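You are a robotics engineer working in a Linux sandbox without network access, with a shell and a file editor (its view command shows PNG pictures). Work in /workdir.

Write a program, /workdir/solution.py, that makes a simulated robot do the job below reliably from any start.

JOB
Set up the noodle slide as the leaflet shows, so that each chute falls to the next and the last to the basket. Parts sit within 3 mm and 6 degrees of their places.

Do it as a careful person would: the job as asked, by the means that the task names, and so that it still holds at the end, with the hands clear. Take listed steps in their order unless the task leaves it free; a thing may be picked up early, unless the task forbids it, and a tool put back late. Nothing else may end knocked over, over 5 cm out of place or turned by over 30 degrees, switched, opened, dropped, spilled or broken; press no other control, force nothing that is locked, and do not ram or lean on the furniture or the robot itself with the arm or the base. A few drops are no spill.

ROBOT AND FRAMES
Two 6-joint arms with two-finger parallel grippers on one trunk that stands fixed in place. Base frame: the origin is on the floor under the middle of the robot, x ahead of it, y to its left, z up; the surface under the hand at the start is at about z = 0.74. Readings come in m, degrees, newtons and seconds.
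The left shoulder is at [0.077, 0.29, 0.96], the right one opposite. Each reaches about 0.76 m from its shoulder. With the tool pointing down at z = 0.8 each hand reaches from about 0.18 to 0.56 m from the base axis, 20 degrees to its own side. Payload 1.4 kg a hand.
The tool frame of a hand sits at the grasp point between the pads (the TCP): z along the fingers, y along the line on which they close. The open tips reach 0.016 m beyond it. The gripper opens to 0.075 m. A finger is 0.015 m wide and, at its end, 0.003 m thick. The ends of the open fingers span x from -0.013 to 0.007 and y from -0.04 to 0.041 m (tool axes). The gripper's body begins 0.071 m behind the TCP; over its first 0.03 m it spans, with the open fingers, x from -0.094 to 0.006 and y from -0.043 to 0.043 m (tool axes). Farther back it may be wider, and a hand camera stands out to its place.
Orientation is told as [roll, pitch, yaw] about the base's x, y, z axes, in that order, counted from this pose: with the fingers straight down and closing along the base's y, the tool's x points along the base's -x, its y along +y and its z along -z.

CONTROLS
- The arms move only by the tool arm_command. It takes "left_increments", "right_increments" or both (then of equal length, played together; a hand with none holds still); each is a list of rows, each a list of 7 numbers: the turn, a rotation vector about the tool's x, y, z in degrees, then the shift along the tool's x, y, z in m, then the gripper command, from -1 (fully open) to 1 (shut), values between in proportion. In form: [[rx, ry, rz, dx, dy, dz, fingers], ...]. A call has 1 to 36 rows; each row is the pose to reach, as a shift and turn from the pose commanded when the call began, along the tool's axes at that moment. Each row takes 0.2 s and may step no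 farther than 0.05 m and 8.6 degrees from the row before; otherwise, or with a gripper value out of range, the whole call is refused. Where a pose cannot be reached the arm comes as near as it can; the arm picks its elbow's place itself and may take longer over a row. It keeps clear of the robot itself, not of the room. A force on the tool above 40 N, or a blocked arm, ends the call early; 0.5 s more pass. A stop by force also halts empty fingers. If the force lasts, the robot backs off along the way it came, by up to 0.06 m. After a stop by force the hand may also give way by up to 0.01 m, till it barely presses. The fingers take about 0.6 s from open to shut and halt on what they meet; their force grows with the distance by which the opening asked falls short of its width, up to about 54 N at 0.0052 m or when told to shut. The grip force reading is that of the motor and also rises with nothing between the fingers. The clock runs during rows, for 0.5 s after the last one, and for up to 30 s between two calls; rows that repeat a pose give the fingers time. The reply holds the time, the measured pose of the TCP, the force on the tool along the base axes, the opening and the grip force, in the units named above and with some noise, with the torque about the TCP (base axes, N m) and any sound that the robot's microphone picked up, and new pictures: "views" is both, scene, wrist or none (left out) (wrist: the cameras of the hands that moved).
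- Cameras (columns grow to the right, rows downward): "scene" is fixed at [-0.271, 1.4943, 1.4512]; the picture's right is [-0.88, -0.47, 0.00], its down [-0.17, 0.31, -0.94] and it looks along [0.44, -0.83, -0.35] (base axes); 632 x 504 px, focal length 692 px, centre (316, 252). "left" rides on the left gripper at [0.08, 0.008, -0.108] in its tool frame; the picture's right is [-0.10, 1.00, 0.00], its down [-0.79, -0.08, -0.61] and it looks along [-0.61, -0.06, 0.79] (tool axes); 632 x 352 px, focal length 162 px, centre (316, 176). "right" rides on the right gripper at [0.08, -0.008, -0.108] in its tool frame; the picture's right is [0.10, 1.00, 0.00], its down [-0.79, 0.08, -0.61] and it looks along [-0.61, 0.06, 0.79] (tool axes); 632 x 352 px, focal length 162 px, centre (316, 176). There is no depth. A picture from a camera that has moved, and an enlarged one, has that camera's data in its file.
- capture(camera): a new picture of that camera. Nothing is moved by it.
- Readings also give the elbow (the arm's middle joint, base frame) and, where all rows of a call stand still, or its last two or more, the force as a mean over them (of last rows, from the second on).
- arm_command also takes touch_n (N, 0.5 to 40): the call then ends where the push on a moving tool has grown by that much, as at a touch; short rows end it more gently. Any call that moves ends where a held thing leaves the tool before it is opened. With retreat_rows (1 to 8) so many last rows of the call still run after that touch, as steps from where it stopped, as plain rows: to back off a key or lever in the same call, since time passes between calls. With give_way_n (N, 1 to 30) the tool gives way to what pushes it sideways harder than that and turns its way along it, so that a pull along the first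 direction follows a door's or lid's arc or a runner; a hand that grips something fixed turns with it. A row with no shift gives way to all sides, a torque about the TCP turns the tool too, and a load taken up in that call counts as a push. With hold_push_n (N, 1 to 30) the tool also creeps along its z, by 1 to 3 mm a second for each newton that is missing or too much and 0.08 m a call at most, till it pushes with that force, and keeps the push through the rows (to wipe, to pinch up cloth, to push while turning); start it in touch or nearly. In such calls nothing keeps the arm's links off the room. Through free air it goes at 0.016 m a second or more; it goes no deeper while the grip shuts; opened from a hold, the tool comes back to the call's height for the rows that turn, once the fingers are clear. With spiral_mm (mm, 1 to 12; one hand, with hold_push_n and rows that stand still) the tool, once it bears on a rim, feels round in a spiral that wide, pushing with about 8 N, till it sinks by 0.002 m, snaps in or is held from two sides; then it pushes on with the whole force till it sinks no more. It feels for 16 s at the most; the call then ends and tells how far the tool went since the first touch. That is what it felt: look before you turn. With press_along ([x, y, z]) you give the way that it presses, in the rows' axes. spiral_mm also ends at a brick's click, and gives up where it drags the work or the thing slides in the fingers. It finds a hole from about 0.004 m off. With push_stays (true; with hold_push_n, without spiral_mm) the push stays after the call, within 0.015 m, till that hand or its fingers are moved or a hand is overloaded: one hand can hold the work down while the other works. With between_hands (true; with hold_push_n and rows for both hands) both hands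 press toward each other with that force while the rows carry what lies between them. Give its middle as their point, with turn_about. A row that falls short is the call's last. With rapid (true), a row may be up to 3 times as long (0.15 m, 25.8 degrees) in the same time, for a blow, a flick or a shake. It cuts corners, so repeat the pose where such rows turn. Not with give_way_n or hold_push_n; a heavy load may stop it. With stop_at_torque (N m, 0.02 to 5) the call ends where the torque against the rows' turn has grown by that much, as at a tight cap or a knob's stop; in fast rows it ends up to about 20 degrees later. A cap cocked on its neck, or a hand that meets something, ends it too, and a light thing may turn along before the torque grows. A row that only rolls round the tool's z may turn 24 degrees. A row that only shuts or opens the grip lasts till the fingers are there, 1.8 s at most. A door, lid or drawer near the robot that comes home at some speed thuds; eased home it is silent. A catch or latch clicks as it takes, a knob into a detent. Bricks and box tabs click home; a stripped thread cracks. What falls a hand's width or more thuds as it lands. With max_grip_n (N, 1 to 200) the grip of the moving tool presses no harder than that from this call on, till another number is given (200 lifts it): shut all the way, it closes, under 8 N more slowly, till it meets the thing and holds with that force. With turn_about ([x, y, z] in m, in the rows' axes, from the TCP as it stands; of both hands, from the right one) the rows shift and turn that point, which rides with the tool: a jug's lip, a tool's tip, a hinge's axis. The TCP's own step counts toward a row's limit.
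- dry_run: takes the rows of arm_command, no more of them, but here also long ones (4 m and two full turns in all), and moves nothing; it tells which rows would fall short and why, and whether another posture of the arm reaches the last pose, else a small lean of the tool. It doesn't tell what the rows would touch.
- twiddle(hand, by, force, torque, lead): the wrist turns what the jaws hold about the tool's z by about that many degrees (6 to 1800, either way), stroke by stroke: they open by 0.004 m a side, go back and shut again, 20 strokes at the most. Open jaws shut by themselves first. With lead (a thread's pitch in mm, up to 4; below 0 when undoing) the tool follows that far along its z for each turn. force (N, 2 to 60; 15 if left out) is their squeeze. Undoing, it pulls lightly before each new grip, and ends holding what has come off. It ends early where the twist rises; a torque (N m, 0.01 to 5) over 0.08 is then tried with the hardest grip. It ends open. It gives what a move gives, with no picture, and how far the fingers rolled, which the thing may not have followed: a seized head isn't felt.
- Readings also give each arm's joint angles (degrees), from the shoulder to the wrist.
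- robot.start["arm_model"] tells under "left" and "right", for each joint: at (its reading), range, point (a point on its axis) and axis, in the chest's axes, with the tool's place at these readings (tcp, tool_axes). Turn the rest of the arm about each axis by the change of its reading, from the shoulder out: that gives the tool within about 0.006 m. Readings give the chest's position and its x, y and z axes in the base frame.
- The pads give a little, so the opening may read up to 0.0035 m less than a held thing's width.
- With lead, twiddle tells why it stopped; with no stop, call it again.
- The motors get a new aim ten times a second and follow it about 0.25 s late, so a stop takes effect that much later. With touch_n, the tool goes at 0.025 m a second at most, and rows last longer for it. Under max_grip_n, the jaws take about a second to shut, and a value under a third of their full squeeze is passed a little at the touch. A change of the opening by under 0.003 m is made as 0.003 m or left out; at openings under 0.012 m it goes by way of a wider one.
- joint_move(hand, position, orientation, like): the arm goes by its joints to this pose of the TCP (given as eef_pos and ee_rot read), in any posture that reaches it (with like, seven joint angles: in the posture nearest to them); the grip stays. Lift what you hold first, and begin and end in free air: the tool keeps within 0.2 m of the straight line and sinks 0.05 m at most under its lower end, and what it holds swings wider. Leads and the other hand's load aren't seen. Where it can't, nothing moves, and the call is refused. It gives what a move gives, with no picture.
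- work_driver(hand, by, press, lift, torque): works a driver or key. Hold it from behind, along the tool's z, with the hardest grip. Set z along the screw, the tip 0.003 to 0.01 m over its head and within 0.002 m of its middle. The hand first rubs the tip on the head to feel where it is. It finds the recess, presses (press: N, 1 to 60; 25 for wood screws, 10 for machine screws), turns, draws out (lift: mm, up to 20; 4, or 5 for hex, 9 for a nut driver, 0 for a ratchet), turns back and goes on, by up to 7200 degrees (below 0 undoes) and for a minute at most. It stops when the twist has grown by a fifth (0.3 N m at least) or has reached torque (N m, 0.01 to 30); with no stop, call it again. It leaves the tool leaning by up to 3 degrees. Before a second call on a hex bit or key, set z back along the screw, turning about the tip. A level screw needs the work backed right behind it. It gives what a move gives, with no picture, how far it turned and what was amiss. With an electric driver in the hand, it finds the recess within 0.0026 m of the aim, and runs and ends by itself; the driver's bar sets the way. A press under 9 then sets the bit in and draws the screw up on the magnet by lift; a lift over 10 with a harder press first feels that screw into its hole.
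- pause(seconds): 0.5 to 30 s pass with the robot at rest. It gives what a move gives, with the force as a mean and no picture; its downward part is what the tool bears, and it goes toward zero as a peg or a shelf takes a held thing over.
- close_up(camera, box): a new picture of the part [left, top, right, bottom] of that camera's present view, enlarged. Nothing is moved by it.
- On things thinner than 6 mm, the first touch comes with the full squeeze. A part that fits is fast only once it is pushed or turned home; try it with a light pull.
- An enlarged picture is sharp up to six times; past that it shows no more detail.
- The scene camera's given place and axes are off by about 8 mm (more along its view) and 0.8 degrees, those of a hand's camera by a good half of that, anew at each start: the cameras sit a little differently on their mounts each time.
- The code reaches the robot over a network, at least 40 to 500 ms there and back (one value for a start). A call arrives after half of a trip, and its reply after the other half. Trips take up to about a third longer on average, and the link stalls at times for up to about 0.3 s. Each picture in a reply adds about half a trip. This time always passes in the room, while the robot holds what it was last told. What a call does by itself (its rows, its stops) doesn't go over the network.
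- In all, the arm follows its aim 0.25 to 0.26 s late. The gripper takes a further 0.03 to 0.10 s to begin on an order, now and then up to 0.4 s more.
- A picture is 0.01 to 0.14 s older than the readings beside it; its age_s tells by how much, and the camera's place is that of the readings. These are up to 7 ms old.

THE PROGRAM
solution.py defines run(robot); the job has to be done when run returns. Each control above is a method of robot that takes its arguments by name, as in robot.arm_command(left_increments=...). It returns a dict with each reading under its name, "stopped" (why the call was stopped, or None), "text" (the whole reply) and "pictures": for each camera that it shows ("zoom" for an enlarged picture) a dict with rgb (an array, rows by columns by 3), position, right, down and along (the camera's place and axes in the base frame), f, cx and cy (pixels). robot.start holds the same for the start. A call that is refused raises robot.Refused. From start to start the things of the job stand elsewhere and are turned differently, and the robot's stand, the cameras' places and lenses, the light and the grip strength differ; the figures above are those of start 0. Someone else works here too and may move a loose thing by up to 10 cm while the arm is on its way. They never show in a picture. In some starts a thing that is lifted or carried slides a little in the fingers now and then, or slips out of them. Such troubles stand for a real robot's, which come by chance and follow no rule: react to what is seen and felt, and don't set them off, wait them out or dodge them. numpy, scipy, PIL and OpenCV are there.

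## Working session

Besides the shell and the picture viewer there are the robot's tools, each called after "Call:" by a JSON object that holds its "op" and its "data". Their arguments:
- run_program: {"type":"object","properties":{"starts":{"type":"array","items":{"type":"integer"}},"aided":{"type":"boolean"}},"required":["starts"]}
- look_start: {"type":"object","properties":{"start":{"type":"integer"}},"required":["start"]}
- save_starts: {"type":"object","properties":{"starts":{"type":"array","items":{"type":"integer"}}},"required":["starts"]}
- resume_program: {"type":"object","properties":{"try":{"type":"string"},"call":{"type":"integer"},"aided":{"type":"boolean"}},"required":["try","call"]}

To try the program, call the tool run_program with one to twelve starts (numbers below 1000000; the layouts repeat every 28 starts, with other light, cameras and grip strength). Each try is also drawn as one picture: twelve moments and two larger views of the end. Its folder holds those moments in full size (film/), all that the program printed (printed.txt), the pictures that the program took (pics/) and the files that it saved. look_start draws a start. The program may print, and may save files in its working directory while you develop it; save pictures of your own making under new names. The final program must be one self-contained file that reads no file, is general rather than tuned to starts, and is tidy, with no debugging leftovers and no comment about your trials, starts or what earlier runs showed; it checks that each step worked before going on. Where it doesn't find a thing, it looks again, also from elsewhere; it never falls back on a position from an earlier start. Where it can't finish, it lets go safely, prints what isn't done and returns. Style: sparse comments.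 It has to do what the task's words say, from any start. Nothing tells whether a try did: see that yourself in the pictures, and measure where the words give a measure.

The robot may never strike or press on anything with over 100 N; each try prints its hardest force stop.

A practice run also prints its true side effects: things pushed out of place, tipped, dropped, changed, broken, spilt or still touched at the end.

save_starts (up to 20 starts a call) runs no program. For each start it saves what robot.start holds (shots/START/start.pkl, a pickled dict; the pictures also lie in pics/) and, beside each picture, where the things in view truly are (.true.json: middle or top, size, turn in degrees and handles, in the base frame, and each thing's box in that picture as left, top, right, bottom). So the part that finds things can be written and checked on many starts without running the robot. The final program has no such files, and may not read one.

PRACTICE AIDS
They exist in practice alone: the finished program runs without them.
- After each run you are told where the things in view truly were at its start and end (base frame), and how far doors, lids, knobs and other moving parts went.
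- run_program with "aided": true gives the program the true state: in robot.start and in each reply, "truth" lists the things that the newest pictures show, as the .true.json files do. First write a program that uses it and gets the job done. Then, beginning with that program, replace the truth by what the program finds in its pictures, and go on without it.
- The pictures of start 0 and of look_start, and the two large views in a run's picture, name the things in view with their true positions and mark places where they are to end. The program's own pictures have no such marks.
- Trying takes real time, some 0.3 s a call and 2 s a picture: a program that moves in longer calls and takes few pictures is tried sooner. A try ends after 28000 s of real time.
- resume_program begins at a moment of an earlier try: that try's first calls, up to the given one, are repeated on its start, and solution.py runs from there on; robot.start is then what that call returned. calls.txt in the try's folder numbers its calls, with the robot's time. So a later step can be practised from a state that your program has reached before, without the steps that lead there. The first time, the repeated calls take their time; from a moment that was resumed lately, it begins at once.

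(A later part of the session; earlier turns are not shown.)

```bash
cd /workdir && cat src/parts.py src/plan.py
```

```text
# ---------------------------------------------------------------- the hand (mm)

OPEN = 0.075
FINGER = np.array([(-72, -93, 19, 12), (-64, -93, 21, 12), (-48, -59, 19, 8), (-35, -45, 14, 7), (-20, -31, 7.5, 6),
                   (-2, -19, 4, 4), (15, -6.5, 2, 2)])  # z, x of the back edge, thickness in front and behind


def fingers_shape(width):
    lofts, y = [], 500 * width
    for s in 1, -1:
        rings = np.array([[(6, s * y, z), (6, s * (y + front), z), (x, s * (y + back), z), (x, s * y, z)][::s]
                          for z, x, front, back in FINGER])
        lofts.append(loft([np.tile(rings[0].mean(0), (4, 1)), *rings, np.tile(rings[-1].mean(0), (4, 1))], BLACK))
    return Shape(*lofts)


PALM = Shape(squared([(0, 0, -96), (50, 46, -96), (50, 46, -70), (0, 0, -70)], BLACK, (-42, 0)),
             turned([(0, -210), (32, -210), (32, -96), (0, -96)], BLACK, (-44, 0), n=8))
CAMERA_HOUSING = Shape(turned([(0, -139), (17, -129), (17, -111), (0, -101)], BLACK, (89, 0), n=8))


def hand_balls(width):
    """Centres and radii, with some room to spare, of balls that fill the hand."""
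    balls = [(x, y, -82, 18) for x in (-81, -56, -31, -7) for y in (-30, -10, 10, 30)]
    balls += [(-44, 0, z, 35) for z in (-115, -145, -175)] + [(-80, 0, -112, 22), (89, 9, -120, 18), (89, -9, -120, 18)]
    balls += [(x, 0, -123, 12) for x in (0, 20, 40, 60)]
    for z in 14, 8, 1, -7, -16, -27, -39, -52, -64:
        back, r = np.interp(z, FINGER[:, 0], FINGER[:, 1]), max(np.interp(z, FINGER[:, 0], FINGER[:, 2]) / 2, 1.5)
        for x in np.linspace(6 - r, back + r, int((6 - back) / max(7, 1.8 * r)) + 1):
            balls += [(x, s * (500 * width + r), z, r + 2 - z / 35) for s in (1, -1)]
    balls = np.array(balls) / 1000
    return balls[:, :3], balls[:, 3]


# ----------------------------------------------------------------- the toy (mm)

TABLE, DECK = 0.74, 22
PEGS = (-35, -70), (-95, 25), (0, 85)
RECESSES = (-28, 7.5), (42, 7.5), (112, 7.5)
PUMP_POCKET, BASKET_POCKET = (120, 85, 21, 26), (90, -70, 44.25, 29.7)
RECESS_DEPTH, POCKET_DEPTH, PEG_HEIGHT = 7.5, 15, 12
POST_HEIGHT, PUMP_HEIGHT, RISER_HEIGHT = 50, 50, 205
TROUGH = pose(about(EY, rad(4.8)), (0, 0, 0.0342))


def base_shape():
    a = np.arange(24) * math.pi / 12
    circle = np.c_[np.cos(a), np.sin(a)]
    square = np.array([(1, -1), (1, 0), (1, 1), (0, 1), (-1, 1), (-1, 0), (-1, -1), (0, -1)])
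    lofts, holes = [squared([(0, 0, 3), (150, 118, 3), (150, 118, DECK), (0, 0, DECK)], BLUE, ghost=[2])], []
    lofts += [peg(6, DECK, DECK + PEG_HEIGHT, GREEN, BLUE, at) for at in PEGS]
    for at in RECESSES:
        floor = DECK - RECESS_DEPTH
        lofts.append(turned([(25, DECK), (24, DECK), (24, floor), (0, floor)], BLUE, at, ghost=[0]))
        holes.append(circle * 24.3 + at)
    for x, y, a, b in PUMP_POCKET, BASKET_POCKET:
        floor = DECK - POCKET_DEPTH
        lofts.append(squared([(a + 1, b + 1, DECK), (a, b, DECK), (a, b, floor), (0, 0, floor)], BLUE, (x, y), [0]))
        holes.append(square * (a, b) + (x, y))
    return Shape(*lofts, pierced(square * (150, 118), holes, DECK, BLUE))


def chute_shape():
    a = np.linspace(0, math.pi, 15)

    def bowl(r):
        return np.r_[[(-r, 9.4)], np.c_[-r * np.cos(a), -r * np.sin(a)], [(r, 9.4)]]

    def ring(section, x):
        return 1000 * apply(TROUGH, np.c_[np.full(len(section), x), section] / 1000)

    wall, seam = np.r_[bowl(19.1), bowl(17)[::-1]], np.r_[bowl(18), bowl(18)[::-1]]
    dam, hub, cut = bowl(17.01), np.zeros((17, 2)), [CREAM] * 34
    return Shape(loft([ring(seam, -85), ring(wall, -85), ring(wall, 85), ring(seam, 85)],
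                      [cut, [GREEN] * 16 + [CREAM] * 18, cut]),
                 loft([ring(hub, -84.99), ring(dam, -84.99), ring(dam, -81.5), ring(hub, -81.5)], CREAM),
                 turned([(0, 0), (13.5, 0), (13.5, 17.6)], GREEN))


def spout_shape():
    section = (4, 16.5), (5, 17.5), (5, 25), (4, 26), (-4, 26), (-5, 25), (-5, 17.5), (-4, 16.5)
    return Shape(turned([(0, 0), (10.5, 0), (10.5, 26.8), (9.3, 28), (0, 28)], YELLOW),
                 turned([(0, 1), (5.8, 1), (7, 2.2), (7, 26), (5.8, 27.2), (0, 27.2)], YELLOW, (50.4, 0)),
                 loft([[(x, y, z) for y, z in section] for x in (7.5, 49)], YELLOW), sharp=False)


def grasps(points, width, headings, best_lean, side_leans=(0,), backs=(0, 6), spares=(17,), frame=np.eye(4), cost=0):
    """Rows of: tool pose in the part's frame, width there, opening to come with, cost. Later choices cost more."""
    choices = grid(range(len(points)), range(len(backs)), range(len(spares)), headings, np.arange(-120, 121, 7.5), side_leans)
    (k, b, s), (heading, lean, side) = choices[:, :3].astype(int).T, choices[:, 3:].T
    tools = frame @ pose(hand_axes(rad(heading), rad(lean), rad(side)), np.array(points)[k] / 1000)
    tools = tools @ pose(p=np.outer(np.array(backs)[b], -EZ / 1000))
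    cost = cost + 0.3 * k + 0.7 * b + 2.5 * s + ((lean - best_lean) / 40) ** 2 + np.minimum((side / 30) ** 2, 3)
    return tools, np.full(len(k), width / 1000), np.minimum((width + np.array(spares)[s]) / 1000, OPEN), cost


class Kind:
    """`turns`: how many ways round it looks alike. `ups`: which of its directions may point up when it lies still."""

    def __init__(self, name, shape, solids, turns, ups=(EZ,), yaws=(0, 360), floor=0, paints=None):
        self.name, self.shape, self.solids, self.yaws, self.round = name, shape, solids, rad(yaws), turns > 4
        self.turns, self.floor = upright((0, 0, 0), np.arange(turns) * 2 * math.pi / turns), floor / 1000
        rests = [pose(Rotation.align_vectors([EZ], [up])[0].as_matrix()) for up in ups]
        self.rests = [moved(T, -apply(T, shape.middle) * (1, 1, 0) - apply(T, shape.points)[:, 2].min() * EZ) for T in rests]
        self.paints = paints or sorted(set(shape.paint))
        self.core, self.skin = self.dots(0.6, 0.02), self.dots(1, 0.016)

    def dots(self, scale, gap):
        dots = np.concatenate([apply(frame, grid(*[np.linspace(-h, h, int(2 * h / gap) + 2)
                                                   for h in scale * (half - 0.3 * corner * (EX + EY))]))
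                               for frame, half, corner in self.solids])
        return dots[(np.abs(dots - self.shape.middle) < self.shape.high - self.shape.middle + 0.025).all(1)]

    def fitted(self, entry, slack, force, *families, untouched=slice(0), walls=None, wobble=0.15):
        """`entry`: how deep it goes into its place; `slack`: how far off it may be as it enters (mm)."""
        self.entry, self.slack, self.force, self.pegged = entry / 1000, slack / 1000, force, entry == PEG_HEIGHT
        self.play = np.r_[[0.0002 if self.pegged else self.slack] * 2, 0.0001, rad([wobble, wobble, 2.5])]
        tools, widths, openings, costs = (np.concatenate(column) for column in zip(*families))
        free = np.zeros(len(tools), bool)
        for opening in np.unique(openings):
            centres, radii = hand_balls(opening)
            free[openings == opening] = clearance(apply(tools[openings == opening], centres), radii, walls or self.solids) > 0
        pads = np.array([(x, s, z) for z in range(-20, 16, 5) for s in (500, -500) for x in (6, np.interp(z, FINGER[:, 0], FINGER[:, 1]))])
        pads = pads * np.where([0, 1, 0], widths[:, None, None], 1) / 1000
        free &= clearance(apply(tools, pads), 0, self.solids[untouched]) > -0.0005
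        self.grasps, self.widths, self.openings, self.costs = tools[free], widths[free], openings[free], costs[free]
        keys = np.round((self.turns[:, None] @ self.grasps).reshape(len(self.turns), -1, 16) @ np.sqrt(np.arange(2, 18)), 7)
        self.family = np.unique(keys.min(0), return_inverse=True)[1]
        return self


def tray(name, paint, *beside):
    a = rad(np.arange(4)[:, None] * 90 + [0, 30, 60, 90]).ravel()
    centres, ways = np.repeat([(1, 1), (-1, 1), (-1, -1), (1, -1)], 4, 0) * (98, 148), np.c_[np.cos(a), np.sin(a)]
    rings = [np.c_[centres * (r > 0) + r * ways, np.full(16, z)] for r, z in ((0, 0), (14, 0), (17, 10), (15, 13), (10, 5), (0, 5))]
    rims = [solid(4, 165, 0, 13, at=(s * 111, 0)) for s in (1, -1)] + [solid(115, 4, 0, 13, at=(0, s * 161)) for s in (1, -1)]
    return Kind(name, Shape(loft(rings, paint), sharp=False), [solid(115, 165, 0, 5), *rims, *beside], 1, yaws=(-25, 25), floor=5)


def leaflet():
    slant = pose(about(EY, rad(28)))
    rings = [1000 * apply(slant, np.array([(x, -y, z), (x, y, z), (-x, y, z), (-x, -y, z)]) / 1000)
             for x, y, z in ((0, 0, 0), (1, 210, 0), (1, 210, 297), (0, 0, 297))]
    return Kind('leaflet', Shape(loft(rings, WHITE)), [solid(8, 212, 0, 300, at=(4, 0), frame=slant)], 1,
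                yaws=(-30, 30), paints=[OTHER])


ROUND, CROSSWISE = np.arange(0, 360, 15), np.array([0, 180])
SIDES, ALL_FACES = [EZ, EY, -EY, -EZ], [EZ, EX, EY, -EZ]
ALONG_TROUGH = TROUGH @ pose(about(EY, math.pi / 2))
BASE = Kind('base', base_shape(), [solid(150, 118, -20, DECK)] + [solid(6, 6, DECK, DECK + PEG_HEIGHT, at=at) for at in PEGS],
            1, floor=DECK)
CLOTHS = solid(150, 150, 0, 60, at=(0, -355))
FIXTURES = tray('red tray', RED, CLOTHS), tray('brown tray', BROWN), leaflet()
POST = Kind('post', Shape(turned([(0, 0), (13.5, 0), (13.1, 6), (13.1, 40), (13.55, 50), (0, 50)], GREEN),
                          peg(6, 50, 62, CREAM, GREEN)), [rod(13.5, 0, 50), solid(6, 6, 50, 62)], 4, [EZ, EX]
            ).fitted(PEG_HEIGHT, 1.7, 200, grasps([(0, 0, 22), (0, 0, 30)], 26, ROUND, 22, spares=(17, 9)))
CUP = Kind('cup', Shape(turned([(0, 0), (21.2, 0), (27.2, 49.8), (24.45, 49.8), (19, 5), (0, 5)], [OTHER] * 2 + [NAVY] * 3)),
           [rod(24, 0, 25), rod(27, 25, 50)], 24, [EZ, (1, 0, 0.12), -EZ], paints=[NAVY]
           ).fitted(RECESS_DEPTH, 1.8, 25, grasps([(0, 0, 38)], 53, ROUND, 10, spares=(17, 10)))
DISH = Kind('dish', Shape(turned([(0, 0), (22.5, 0), (22.5, 24), (19.8, 24), (19.8, 15), (0, 15)], [OTHER] * 2 + [WHITE] * 2 + [OTHER])),
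            [rod(22.5, 0, 24)], 24, paints=[GREEN]
            ).fitted(RECESS_DEPTH, 1.5, 30, grasps([(0, 0, 27)], 45, ROUND, 5, backs=[0]))
PUMP = Kind('pump', Shape(squared([(0, 0, 0), (20, 25, 0), (20, 25, 50), (4.4, 4.4, 50), (4.4, 4.4, 38), (0, 0, 38)], WHITE)),
            [solid(20, 25, 0, 50)], 2, ALL_FACES
            ).fitted(POCKET_DEPTH, 1.0, 40, grasps([(0, 0, 36), (0, 10, 36), (0, -10, 36)], 40, CROSSWISE + 90, 15, spares=(17, 9)),
                     grasps([(0, 0, 36), (8, 0, 36), (-8, 0, 36)], 50, CROSSWISE, 15, spares=(17, 9)))
BASKET = Kind('basket', Shape(squared([(0, 0, 0), (42.5, 28, 0), (42.5, 28, 38), (39.5, 25, 38), (39.5, 25, 3), (0, 0, 3)], WHITE)),
              [solid(42.5, 28, 0, 38)], 2, ALL_FACES
              ).fitted(POCKET_DEPTH, 1.7, 30, grasps([(0, 0, 36), (15, 0, 36), (-15, 0, 36)], 56, CROSSWISE, 10, backs=[0]),
                       grasps([(41, 0, 28), (-41, 0, 28)], 3, CROSSWISE + 90, 10, backs=[0], cost=4),
                       grasps([(0, 26.5, 28), (0, -26.5, 28)], 3, CROSSWISE, 10, backs=[0], cost=4),
                       walls=[solid(42.5, 28, 0, 3)] + [wall for s in (1, -1) for wall in (
                           solid(1.5, 28, 0, 38, at=(41 * s, 0)), solid(42.5, 1.5, 0, 38, at=(0, 26.5 * s)))])
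CHUTE = Kind('chute', chute_shape(), [rod(13.5, 0, 18), solid(8, 19.5, -85, 85, at=(-1.4, 0), frame=ALONG_TROUGH),
                                      solid(14.4, 18.3, -85, 85, 14, (5, 0), ALONG_TROUGH)], 1, [EZ, EY, -EY, (-0.084, 0, -1)]
             ).fitted(PEG_HEIGHT, 1.7, 40, grasps([(0, 0, 36), (20, 0, 34.5), (-20, 0, 37.5)], 39, CROSSWISE, 10, range(-40, 41, 10)),
                      grasps([(30, 0, -5), (-30, 0, -5)], 28.5, CROSSWISE, 0, (-90, 90), backs=[-2], frame=TROUGH))
RISER = Kind('riser', Shape(turned([(0, 12), (7.5, 12), (7.5, 193), (0, 193)], WHITE), peg(4.2, 193, 205, WHITE, WHITE),
                            squared([(0, 0, 0), (2.7, 2.7, 0), (4.2, 4.2, 2.3), (4.2, 4.2, 12)], WHITE)),
             [rod(7.5, 0, 205)], 4, [EZ, EX]
             ).fitted(PEG_HEIGHT, 1.6, 200, grasps([(0, 0, z) for z in (70, 95, 120, 145, 170)], 15, ROUND, 50, backs=(0, 11)), wobble=2)
SPOUT = Kind('spout', spout_shape(), [rod(10.5, 0, 28), rod(7, 1, 27, (50.4, 0)), solid(25, 5, 16.5, 26, at=(25, 0))], 1, SIDES
             ).fitted(PEG_HEIGHT, 1.6, 200, grasps([(0, 0, 20)], 21, np.arange(0, 360, 7.5), 20, backs=(0, 7, 10, 13), spares=(17, 9)),
                      grasps([(23.5, 0, 17)], 68, CROSSWISE + 90, 20, backs=(0, 7), cost=2),
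                      untouched=slice(1, 3), wobble=2)
STOCK = {PUMP: 1, BASKET: 1, CUP: 2, DISH: 1, POST: 6, CHUTE: 3, RISER: 1, SPOUT: 1}


class Part(Body):
    def __init__(self, kind, T):
        super().__init__(T, kind.shape)
        self.kind, self.home = kind, None

    def solids(self):
        return placed(self.kind.solids, self.place())


class Slot:
    """Where a part belongs: on the base, or on the part in an earlier slot."""

    def __init__(self, name, kind, on=None, at=(0, 0), z=0, yaw=0):
        self.name, self.kind, self.on, self.part = name, kind, on, None
        self.T = upright(np.r_[at, z] / 1000, rad(yaw))
        self.home = self.T if on is None else on.home @ self.T


def leaflet_steps():
    pump = Slot('pump', PUMP, None, PUMP_POCKET[:2], DECK - POCKET_DEPTH)
    steps = [pump, Slot('basket', BASKET, None, BASKET_POCKET[:2], DECK - POCKET_DEPTH)]
    steps += [Slot(kind.name, kind, None, at, DECK - RECESS_DEPTH) for kind, at in zip((CUP, CUP, DISH), RECESSES[1:] + RECESSES[:1])]
    towers = [Slot('post', POST, None, at, DECK) for at in PEGS]
    steps += towers
    for name, yaw in ('lowest chute', 0), ('middle chute', -90), ('highest chute', 180):
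        steps.append(Slot(name, CHUTE, towers[0], z=POST_HEIGHT, yaw=yaw))
        towers = [Slot('post', POST, below, z=POST_HEIGHT) for below in towers[1:]]
        steps += towers
    riser = Slot('riser', RISER, pump, z=PUMP_HEIGHT - PEG_HEIGHT)
    return steps + [riser, Slot('spout', SPOUT, riser, z=RISER_HEIGHT - PEG_HEIGHT, yaw=180)]


# ---------------------------------------------------------------------- planning

BACK, LIFT, HOP = 0.06, 0.025, 7.0
FURNITURE = [solid(2000, 2000, 0, 1000 * TABLE), rod(60, 0, 2000), rod(70, 0, 1000, (60, 300)), rod(70, 0, 1000, (60, -300))]


def gaps(arm, q, width, solids, load=None):
    """The room left round the arm, the hand and its load, for rows of joint angles."""
    (centres, radii), n = arm.balls(q, width), len(arm.BALLS)
    groups = [(centres[:, :n], radii[:n]), (centres[:, n:], radii[n:])]
    if load:
        groups.append((apply(arm.fk(q) @ load.T, load.kind.skin), 0.005))
    return np.min([clearance(c, r, solids) for c, r in groups], 0)


def rate(arm, tools, openings, entry, solids):
    """The cost of working at each tool pose: coming or going along the fingers, and straight up or down."""
    ways = [tools, moved(tools, 0.006 * EZ), moved(tools, (entry + LIFT) * EZ), tools @ shift(z=-BACK / 2), tools @ shift(z=-BACK)]
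    q, cost = arm.ik(np.stack(ways, 1)), np.full(len(tools), np.inf)
    margin = arm.margin(q).min(1)
    for opening in np.unique(openings):
        k = np.flatnonzero((margin > rad(3)) & (openings == opening))
        if len(k):
            gap = gaps(arm, q[k].reshape(-1, 6), opening, solids).reshape(len(k), -1)
            tight = ramp(gap[:, 1:].min(1), 0.01, 0) ** 2 + ramp(margin[k], rad(18), rad(3)) ** 2
            tight += ramp(q[k, :, 2].min(1), rad(-38), rad(-67)) ** 2
            cost[k] = np.where(gap.min(1) > 0, 5 * tight, np.inf)
    return cost


def grasp_costs(arm, kind, T, solids, dearest=np.inf):
    costs, k = np.full(len(kind.costs), np.inf), kind.costs < dearest
    costs[k] = rate(arm, T @ kind.grasps[k], kind.openings[k], kind.entry, solids) + kind.costs[k] / 2
    return costs


def by_family(kind, costs):
    """The least cost among grasps that the part's symmetry makes alike."""
    least = np.full(kind.family.max() + 1, np.inf)
    np.minimum.at(least, kind.family, costs)
    return least


def spots(part, things, rests):
    """Free places, spread over the trays and the table's front, where a part can be set down."""
    kind, others = part.kind, [t for t in things if t is not part]
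    solids, out = [block for t in others for block in t.solids()], []
    for rest in rests:
        span = 2 * math.pi / (len(kind.turns) if abs(rest[2, 2]) > 0.99 else 1)
        for yaw in np.arange(0, span - 0.01, rad(45)):
            places = grid(np.arange(0.29, 0.62, 0.02), np.arange(-0.5, 0.51, 0.02), [TABLE])
            places[:, 2] = [level_at(p, others) for p in places]
            poses = upright(places, yaw) @ rest
            skin = apply(poses, kind.skin)
            strip = (places[:, 0] < 0.38) & (np.abs(places[:, 1]) < 0.35) & (skin[..., 0].min(1) > 0.26)
            usable = np.where(places[:, 2] > TABLE, places[:, 2] < TABLE + 0.01, strip)
            room = clearance(skin + 0.001 * EZ, 0, solids)
            skin[..., 2] = TABLE + 0.04
            free = np.where(usable & (room > 0), clearance(skin, 0, solids, 0.06), 0)
            for _ in range(8):
                k = free.argmax()
                if free[k] > 0.015:
                    out.append(poses[k])
                    free[norm(places - places[k]) < 0.11] = 0
    return out


def plan(arms, things, parts, slot, shunned=()):
    """The first stage of the cheapest way of one of the parts to the slot: part, arm, grasp, and a stop if it needs one."""
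    best = np.inf, None
    for rests, dearest, content in (0, 1, 1.5), (0, 9, HOP + 1), (1, 3, 3 * HOP), (4, 9, 0):
        for part in parts:
            kind, solids = part.kind, FURNITURE + [block for t in things if t is not part for block in t.solids()]
            poses = [part.place(), slot] + spots(part, things, kind.rests[:rests] if kind is not RISER else [])
            costs = np.array([[grasp_costs(arm, kind, T, solids, dearest) for T in poses] for arm in arms])
            for arm, grasp in shunned:
                costs[arms.index(arm), 0] += 6 * (norm(offset(grasp, part.place() @ kind.grasps) * [30, 30, 30, 3, 3, 3]) < 1)
            least = np.array([[by_family(kind, row) for row in rows] for rows in costs])
            stage = np.array([(least[:, [k]] + least).min((0, 2)) for k in range(len(poses))]) + HOP
            left = csgraph.dijkstra(np.where(np.isfinite(stage), stage, 0), indices=1)
            total = costs[:, :1] + least[..., kind.family] + np.r_[np.inf, left[1:]][:, None]
            a, k, g = np.unravel_index(total.argmin(), total.shape)
            best = min(best, (total[a, k, g], (part, arms[a], g, poses[k] if k > 1 else None)), key=lambda b: b[0])
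            if rests and best[0] < content:
                break
        if best[0] < content:
            break
    return best


def route(arm, goal, width, solids, margin, rng):
    """Joint angles to pass through on a clear way to the goal, or None."""
    load, count, ends = arm.held, 240, np.array([arm.q, goal])
    stir = rng.normal(size=(count, 6)) * rad([15, 25, 20, 10, 15, 15]) * rng.uniform(0.1, 1, (count, 1))
    stir[:, 1] = -np.abs(stir[:, 1])
    stir[:, 3] -= (stir[:, 1] + stir[:, 2]) * rng.uniform(0.3, 1, count)
    nodes = ends[0] + np.outer(rng.uniform(-0.5, 1.5, count).clip(0, 1), ends[1] - ends[0]) + stir
    ways_out = np.r_[np.outer([0.03, 0.06, 0.09], EZ), rng.uniform((-0.09, -0.06, 0), (0.02, 0.06, 0.1), (12, 3))]
    nodes = np.concatenate([nodes, *arm.ik(moved(arm.fk(ends), ways_out[:, None]))])
    nodes = nodes[arm.margin(nodes) > rad(6)]
    tips, room = arm.fk(ends)[:, :3, 3], gaps(arm, ends, width, solids, load) - 0.002

    def tipped(q):
        return tilt_of(arm.fk(q) @ load.T) if load and load.kind is DISH else np.zeros(len(q))

    def clear(q):
        need = (room + 10 * margin * norm(arm.fk(q)[:, None, :3, 3] - tips)).min(1).clip(max=margin)
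        return (gaps(arm, q, width, solids, load) >= need) & (tipped(q) < tipped(ends).max() + rad(15))

    nodes = np.r_[ends, nodes[clear(nodes)]]
    places = arm.fk(nodes)[:, :3, 3]
    length = norm(places[:, None] - places) + 0.15 * norm(nodes[:, None] - nodes)
    low = ramp(places[:, 2] - TABLE, 0.13, 0.05)
    cost, checked = length + 0.04 + 1.5 * (low[:, None] + low) * norm(places[:, None, :2] - places[:, :2]), set()
    for _ in range(400):
        far, onward = csgraph.dijkstra(cost, indices=1, return_predecessors=True)
        if not np.isfinite(far[0]):
            break
        path = [0]
        while path[-1] != 1:
            path.append(onward[path[-1]])
        for a, b in zip(path, path[1:]):
            if (a, b) not in checked and not clear(np.linspace(nodes[a], nodes[b], int(length[a, b] / 0.012) + 3)).all():
                cost[a, b] = cost[b, a] = 0
                break
            checked.add((a, b))
        else:
            return nodes[path[1:]]
```

```bash
cd /workdir && cat src/kin.py src/shape.py src/colour.py
```

```text
"""Sets up the noodle slide: finds the parts by their shapes, then fits them one by one."""
import contextlib
import math

import cv2
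import numpy as np
from numpy.linalg import inv
from scipy import ndimage, spatial
from scipy.sparse import csgraph
from scipy.spatial.transform import Rotation

# ---------------------------------------------------------------- geometry

rad, deg = np.radians, np.degrees
EX, EY, EZ = np.eye(3)
TOOL_DOWN = np.diag([-1.0, 1.0, -1.0])
CORNERS = np.array([(x, y, z) for x in (-1, 1) for y in (-1, 1) for z in (-1, 1)])


def rot(v):
    v = np.asarray(v, float)
    return Rotation.from_rotvec(v.reshape(-1, 3)).as_matrix().reshape(v.shape[:-1] + (3, 3))


def about(axis, angle):
    return rot(np.multiply.outer(angle, axis))


def rotvec(T):
    return Rotation.from_matrix(T[..., :3, :3]).as_rotvec()


def pose(R=np.eye(3), p=(0, 0, 0)):
    T = np.zeros(np.broadcast_shapes(np.shape(R)[:-2], np.shape(p)[:-1]) + (4, 4))
    T[..., :3, :3], T[..., :3, 3], T[..., 3, 3] = R, p, 1
    return T


def shift(x=0.0, y=0.0, z=0.0):
    return pose(p=(x, y, z))


def upright(p, yaw=0.0):
    return pose(about(EZ, yaw), p)


def apply(T, P):
    return np.asarray(P, float) @ T[..., :3, :3].swapaxes(-1, -2) + (T[..., None, :3, 3] if T.ndim > 2 else T[:3, 3])


def norm(v):
    return np.linalg.norm(v, axis=-1)


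def unit(v):
    return np.asarray(v, float) / np.maximum(norm(v)[..., None], 1e-12)


def ramp(x, zero, one):
    return np.clip((x - zero) / (one - zero), 0, 1)


def wrap(a, period=2 * math.pi):
    return (a + period / 2) % period - period / 2


def yaw_of(T):
    return np.arctan2(T[..., 1, 0] - T[..., 0, 1], T[..., 0, 0] + T[..., 1, 1])


def tilt_of(T):
    return np.arccos(np.clip(T[..., 2, 2], -1, 1))


def moved(T, d):
    return pose(T[..., :3, :3], T[..., :3, 3] + d)


def nudge(T, d):
    return T @ pose(rot(d[..., 3:]), d[..., :3])


def offset(A, B):
    D = inv(A) @ B
    return np.concatenate([D[..., :3, 3], rotvec(D)], -1)


def blend(A, B, s):
    return nudge(A, np.multiply.outer(s, offset(A, B)))


def hand_axes(heading, lean, side_lean=0.0):
    """Fingers down, leant forward by `lean`, forward being `heading`."""
    return about(EZ, heading) @ about(EX, side_lean) @ about(-EY, lean) @ TOOL_DOWN


def grid(*axes):
    return np.stack(np.meshgrid(*axes, indexing='ij'), -1).reshape(-1, len(axes))


# -------------------------------------------------------------- kinematics

class Chain:
    """One arm. Angles in radians; zero is upper arm upright, forearm and tool level."""
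    UPPER, FORE, FORE_BEND = 0.264, math.hypot(0.245, 0.06), math.atan2(0.245, 0.06)
    LINK, TOOL, OFFSET, SHOULDER = 0.074, 0.1663, 0.044, 0.02
    LOW = rad([-148, -88, -70, -88, -88, -118])
    HIGH = rad([148, 118, 85, 88, 88, 118])
    AXES = np.array([EZ, EY, EY, EY, -EZ, EX])
    POINTS = np.array([[0, 0, 0], [0.02, 0, 0], [0.02, 0, 0.264], [0.265, 0, 0.324],
                       [0.339, 0, 0.324], [0.339, 0, 0.324]])
    HOME = pose(np.array([[0, 0, 1.0], [0, 1, 0], [-1, 0, 0]]), (0.5053, 0, 0.28))

    def __init__(self, sign):
        self.root = np.array([0.06, 0.3 * sign, 0.96])

    def links(self, q):
        T, out = pose(p=self.root), []
        for axis, point, angle in zip(self.AXES, self.POINTS, np.moveaxis(q, -1, 0)):
            R = about(axis, angle)
            T = T @ pose(R, point - R @ point)
            out.append(T)
        return out

    def fk(self, q):
        return self.links(q)[-1] @ self.HOME

    def jacobian(self, q):
        """The tool's motion, in its own axes, for each joint's."""
        links = self.links(q)
        local = inv(links[-1] @ self.HOME) @ links
        axes = np.einsum('nij,nj->ni', local[:, :3, :3], self.AXES)
        points = apply(local, self.POINTS[:, None])[:, 0]
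        return np.c_[np.cross(points, axes), axes].T

    def ik(self, T, longest=np.inf):
        """Joint angles for tool poses; not numbers beyond the arm's length, unless `longest` holds the elbow bent."""
        x, y, z, p = np.moveaxis(T[..., :3, :], -1, 0)
        wx, wy, wz = np.moveaxis(p - self.TOOL * z - self.OFFSET * x - self.root, -1, 0)
        q1 = np.arctan2(wy, wx)
        c, s = np.cos(q1), np.sin(q1)
        q5 = np.arcsin(np.clip(s * z[..., 0] - c * z[..., 1], -1, 1))
        pitch = np.arctan2(-z[..., 2], c * z[..., 0] + s * z[..., 1])
        r, h = np.hypot(wx, wy) - self.SHOULDER - self.LINK * np.cos(pitch), wz + self.LINK * np.sin(pitch)
        k = (r * r + h * h - self.UPPER ** 2 - self.FORE ** 2) / (2 * self.UPPER * self.FORE)
        k = np.minimum(k, longest)
        bend = np.arccos(np.where(np.abs(k) < 1, k, np.nan))
        q2 = np.arctan2(r, h) - np.arctan2(self.FORE * np.sin(bend), self.UPPER + self.FORE * k)
        q3 = bend - self.FORE_BEND
        up = np.stack([c * np.sin(pitch), s * np.sin(pitch), np.cos(pitch)], -1)
        q6 = np.arctan2((y * up).sum(-1), -(x * up).sum(-1))
        return np.stack([q1, q2, q3, wrap(pitch - q2 - q3), q5, q6], -1)

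    def margin(self, q):
        return np.nan_to_num(np.minimum(q - self.LOW, self.HIGH - q).min(-1), nan=-1.0)


# ------------------------------------------------------------------ shapes

PAINTS = 10
OTHER, GREEN, CREAM, WHITE, BLUE, NAVY, YELLOW, RED, BROWN, BLACK = range(PAINTS)


class Shape:
    """Triangles, which hide things, and edges, which are sought in pictures."""

    def __init__(self, *lofts, sharp=True):
        self.tris, self.paint, self.ends, self.normals, self.inward, self.sides = (
            np.concatenate(column) for column in zip(*lofts))
        bend = (self.normals[:, 0] * self.normals[:, 1]).sum(1)
        self.crease = (bend < math.cos(rad(28))) & sharp | (self.sides[:, 0] != self.sides[:, 1])
        self.points = np.unique(self.tris.reshape(-1, 3), axis=0)
        self.low, self.high = self.points.min(0), self.points.max(0)
        self.middle = (self.low + self.high) / 2


def loft(rings, paint, ghost=()):
    """Skin over rings (mm). Ghost bands only lend their direction to the edges."""
    A = np.asarray(rings, float) / 1000
    B = np.roll(A, -1, 1)
    bands, n = len(A) - 1, A.shape[1]
    paint = np.asarray(paint)
    paint = np.broadcast_to(paint[:, None] if paint.ndim == 1 else paint, (bands, n))
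    normal = unit(np.cross(B[1:] - A[:-1], A[1:] - B[:-1]))
    centre = (A[:-1] + B[:-1] + A[1:] + B[1:]) / 4
    real = np.array([k not in ghost for k in range(bands)])
    tris = np.concatenate([np.stack([A[:-1], B[:-1], B[1:]], 2)[real],
                           np.stack([A[:-1], B[1:], A[1:]], 2)[real]]).reshape(-1, 3, 3)
    tri_paint = np.concatenate([paint[real]] * 2).ravel()
    solid = norm(np.cross(tris[:, 1] - tris[:, 0], tris[:, 2] - tris[:, 0])) > 1e-10

    def pairs(F):
        F = F.reshape(bands, n, -1)
        both = [np.stack([F[:-1], F[1:]], 2), np.stack([np.roll(F, 1, 1), F], 2)[real]]
        return np.concatenate(both).reshape(-1, 2, F.shape[-1])

    ends = np.concatenate([np.stack([A[1:-1], B[1:-1]], 2), np.stack([A[:-1], A[1:]], 2)[real]]).reshape(-1, 2, 3)
    along = unit(ends[:, 1] - ends[:, 0])[:, None]
    inward = pairs(centre) - ends[:, :1]
    inward = unit(inward - along * (inward * along).sum(2, keepdims=True))
    keep = norm(ends[:, 1] - ends[:, 0]) > 1e-5
    return tris[solid], tri_paint[solid], ends[keep], pairs(normal)[keep], inward[keep], pairs(paint)[keep, :, 0]


def turned(profile, paint, at=(0, 0), ghost=(), n=32):
    a = np.arange(n) * 2 * math.pi / n
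    return loft([np.c_[at[0] + r * np.cos(a), at[1] + r * np.sin(a), np.full(n, z)] for r, z in profile], paint, ghost)


def squared(profile, paint, at=(0, 0), ghost=()):
    corners = ((1, -1), (1, 1), (-1, 1), (-1, -1))
    return loft([[(at[0] + i * x, at[1] + j * y, z) for i, j in corners] for x, y, z in profile], paint, ghost)


def peg(half, foot, top, paint, around, at=(0, 0)):
    tip, neck = half - 1.5, top - 2.3
    profile = [(half + 1, half + 1, foot), (half, half, foot), (half, half, neck), (tip, tip, top), (0, 0, top)]
    return squared(profile, [around] + [paint] * 3, at, ghost=[0])


def pierced(outer, holes, z, paint):
    """A level face (mm) with convex holes."""
    points = np.concatenate([outer] + holes)
    tris = points[spatial.Delaunay(points).simplices]
    for hole in holes:
        tris = tris[spatial.Delaunay(hole).find_simplex(tris.mean(1)) < 0]
    tris = np.concatenate([tris, np.full((len(tris), 3, 1), z)], 2) / 1000
    none = np.zeros((0, 2, 3))
    return tris, np.full(len(tris), paint), none, none, none, np.zeros((0, 2), int)


def cast(origin, rays, tris):
    """Nearest triangle along each ray: its distance in ray lengths, and its index."""
    a, b, c = (tris[:, i] - origin for i in range(3))
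    planes = np.stack([np.cross(a, b), np.cross(b, c), np.cross(c, a)])
    volume = (planes[0] * c).sum(1)
    u, v, w = rays.astype(np.float32) @ (planes * np.where(volume < 0, -1, 1)[:, None]).transpose(0, 2, 1).astype(np.float32)
    inside = (u >= 0) & (v >= 0) & (w >= 0) & (np.abs(volume) > 1e-13)
    reach = np.where(inside, np.abs(volume).astype(np.float32) / np.maximum(u + v + w, 1e-20), np.inf)
    nearest = reach.argmin(1)
    return reach[np.arange(len(rays)), nearest], nearest


def solid(half_x, half_y, bottom, top, corner=0.0, at=(0, 0), frame=np.eye(4)):
    """A block (mm) with rounded upright corners, for keeping clear of."""
    return (frame @ pose(p=np.r_[at, (bottom + top) / 2] / 1000),
            np.array([half_x, half_y, (top - bottom) / 2]) / 1000, corner / 1000)


def rod(radius, bottom, top, at=(0, 0)):
    return solid(radius, radius, bottom, top, radius, at)


def placed(solids, T):
    return [(T @ frame, half, corner) for frame, half, corner in solids]


def distance(points, block):
    frame, half, corner = block
    q = np.abs((points - frame[:3, 3]) @ frame[:3, :3]) - half
    x, y, z = q[..., 0] + corner, q[..., 1] + corner, q[..., 2]
    flat = np.hypot(np.maximum(x, 0), np.maximum(y, 0)) + np.minimum(np.maximum(x, y), 0) - corner
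    return np.hypot(np.maximum(flat, 0), np.maximum(z, 0)) + np.minimum(np.maximum(flat, z), 0)


def clearance(centres, radii, solids, most=0.03):
    """The least gap between each row of balls and the solids."""
    least, middle = np.full(len(centres), most), centres.mean(1)
    size = (norm(centres - middle[:, None]) + radii).max(1)
    for block in solids:
        near = np.flatnonzero((distance(middle, block) - size < least) & (least > -0.005))
        least[near] = np.minimum(least[near], (distance(centres[near], block) - radii).min(1))
    return least


# ----------------------------------------------------------------- colours

def chroma(rgb):
    level = np.log(np.asarray(rgb, np.float32) + 8)
    return level[..., ::2] - level[..., 1:2]


def grey_of(rgb):
    """The camera's colour cast, from the pale things in a whole picture."""
    c = chroma(rgb[::3, ::3]).reshape(-1, 2)
    pale = (np.abs(c).max(1) < 0.25) & (rgb[::3, ::3].mean(2).ravel() > 110)
    if pale.sum() < 200:
        return np.array([0.02, -0.06], np.float32)
    c = c[pale]
    return np.median(c[c[:, 1] > np.percentile(c[:, 1], 50)], 0)


def likeness(rgb, grey):
    """How much each colour looks like each paint, from 0 to 1; the paint is the last axis."""
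    c = chroma(rgb) - grey
    hue, depth = np.degrees(np.arctan2(c[..., 1], c[..., 0])), np.hypot(c[..., 0], c[..., 1])
    light = np.asarray(rgb, np.float32).mean(-1)

    def near(middle, half, soft=8):
        return ramp(np.abs(wrap(hue - middle, 360)), half + soft, half)

    out = np.zeros(hue.shape + (PAINTS,), np.float32)
    out[..., GREEN] = near(-118, 21, 6) * ramp(depth, 0.15, 0.35)
    out[..., CREAM] = near(-80, 17) * ramp(depth, 0.03, 0.10) * ramp(depth, 1.1, 0.8) * ramp(light, 25, 50)
    out[..., WHITE] = np.maximum(ramp(depth, 0.2, 0.1), near(-30, 28) * ramp(depth, 0.42, 0.3)) * ramp(light, 45, 85)
    out[..., BLUE] = near(168, 26) * ramp(depth, 0.05, 0.14) * ramp(light, 8, 20)
    out[..., NAVY] = near(72, 60) * ramp(depth, 0.12, 0.3)
    out[..., YELLOW] = near(-74, 12) * ramp(depth, 0.65, 0.95) * ramp(light, 25, 50)
    out[..., RED] = near(-12, 11) * ramp(depth, 0.35, 0.6)
    out[..., BROWN] = near(-42, 12) * ramp(depth, 0.2, 0.35) * ramp(light, 150, 110)
    out[..., BLACK] = ramp(depth, 0.4, 0.25) * ramp(light, 125, 85)
    return out
```

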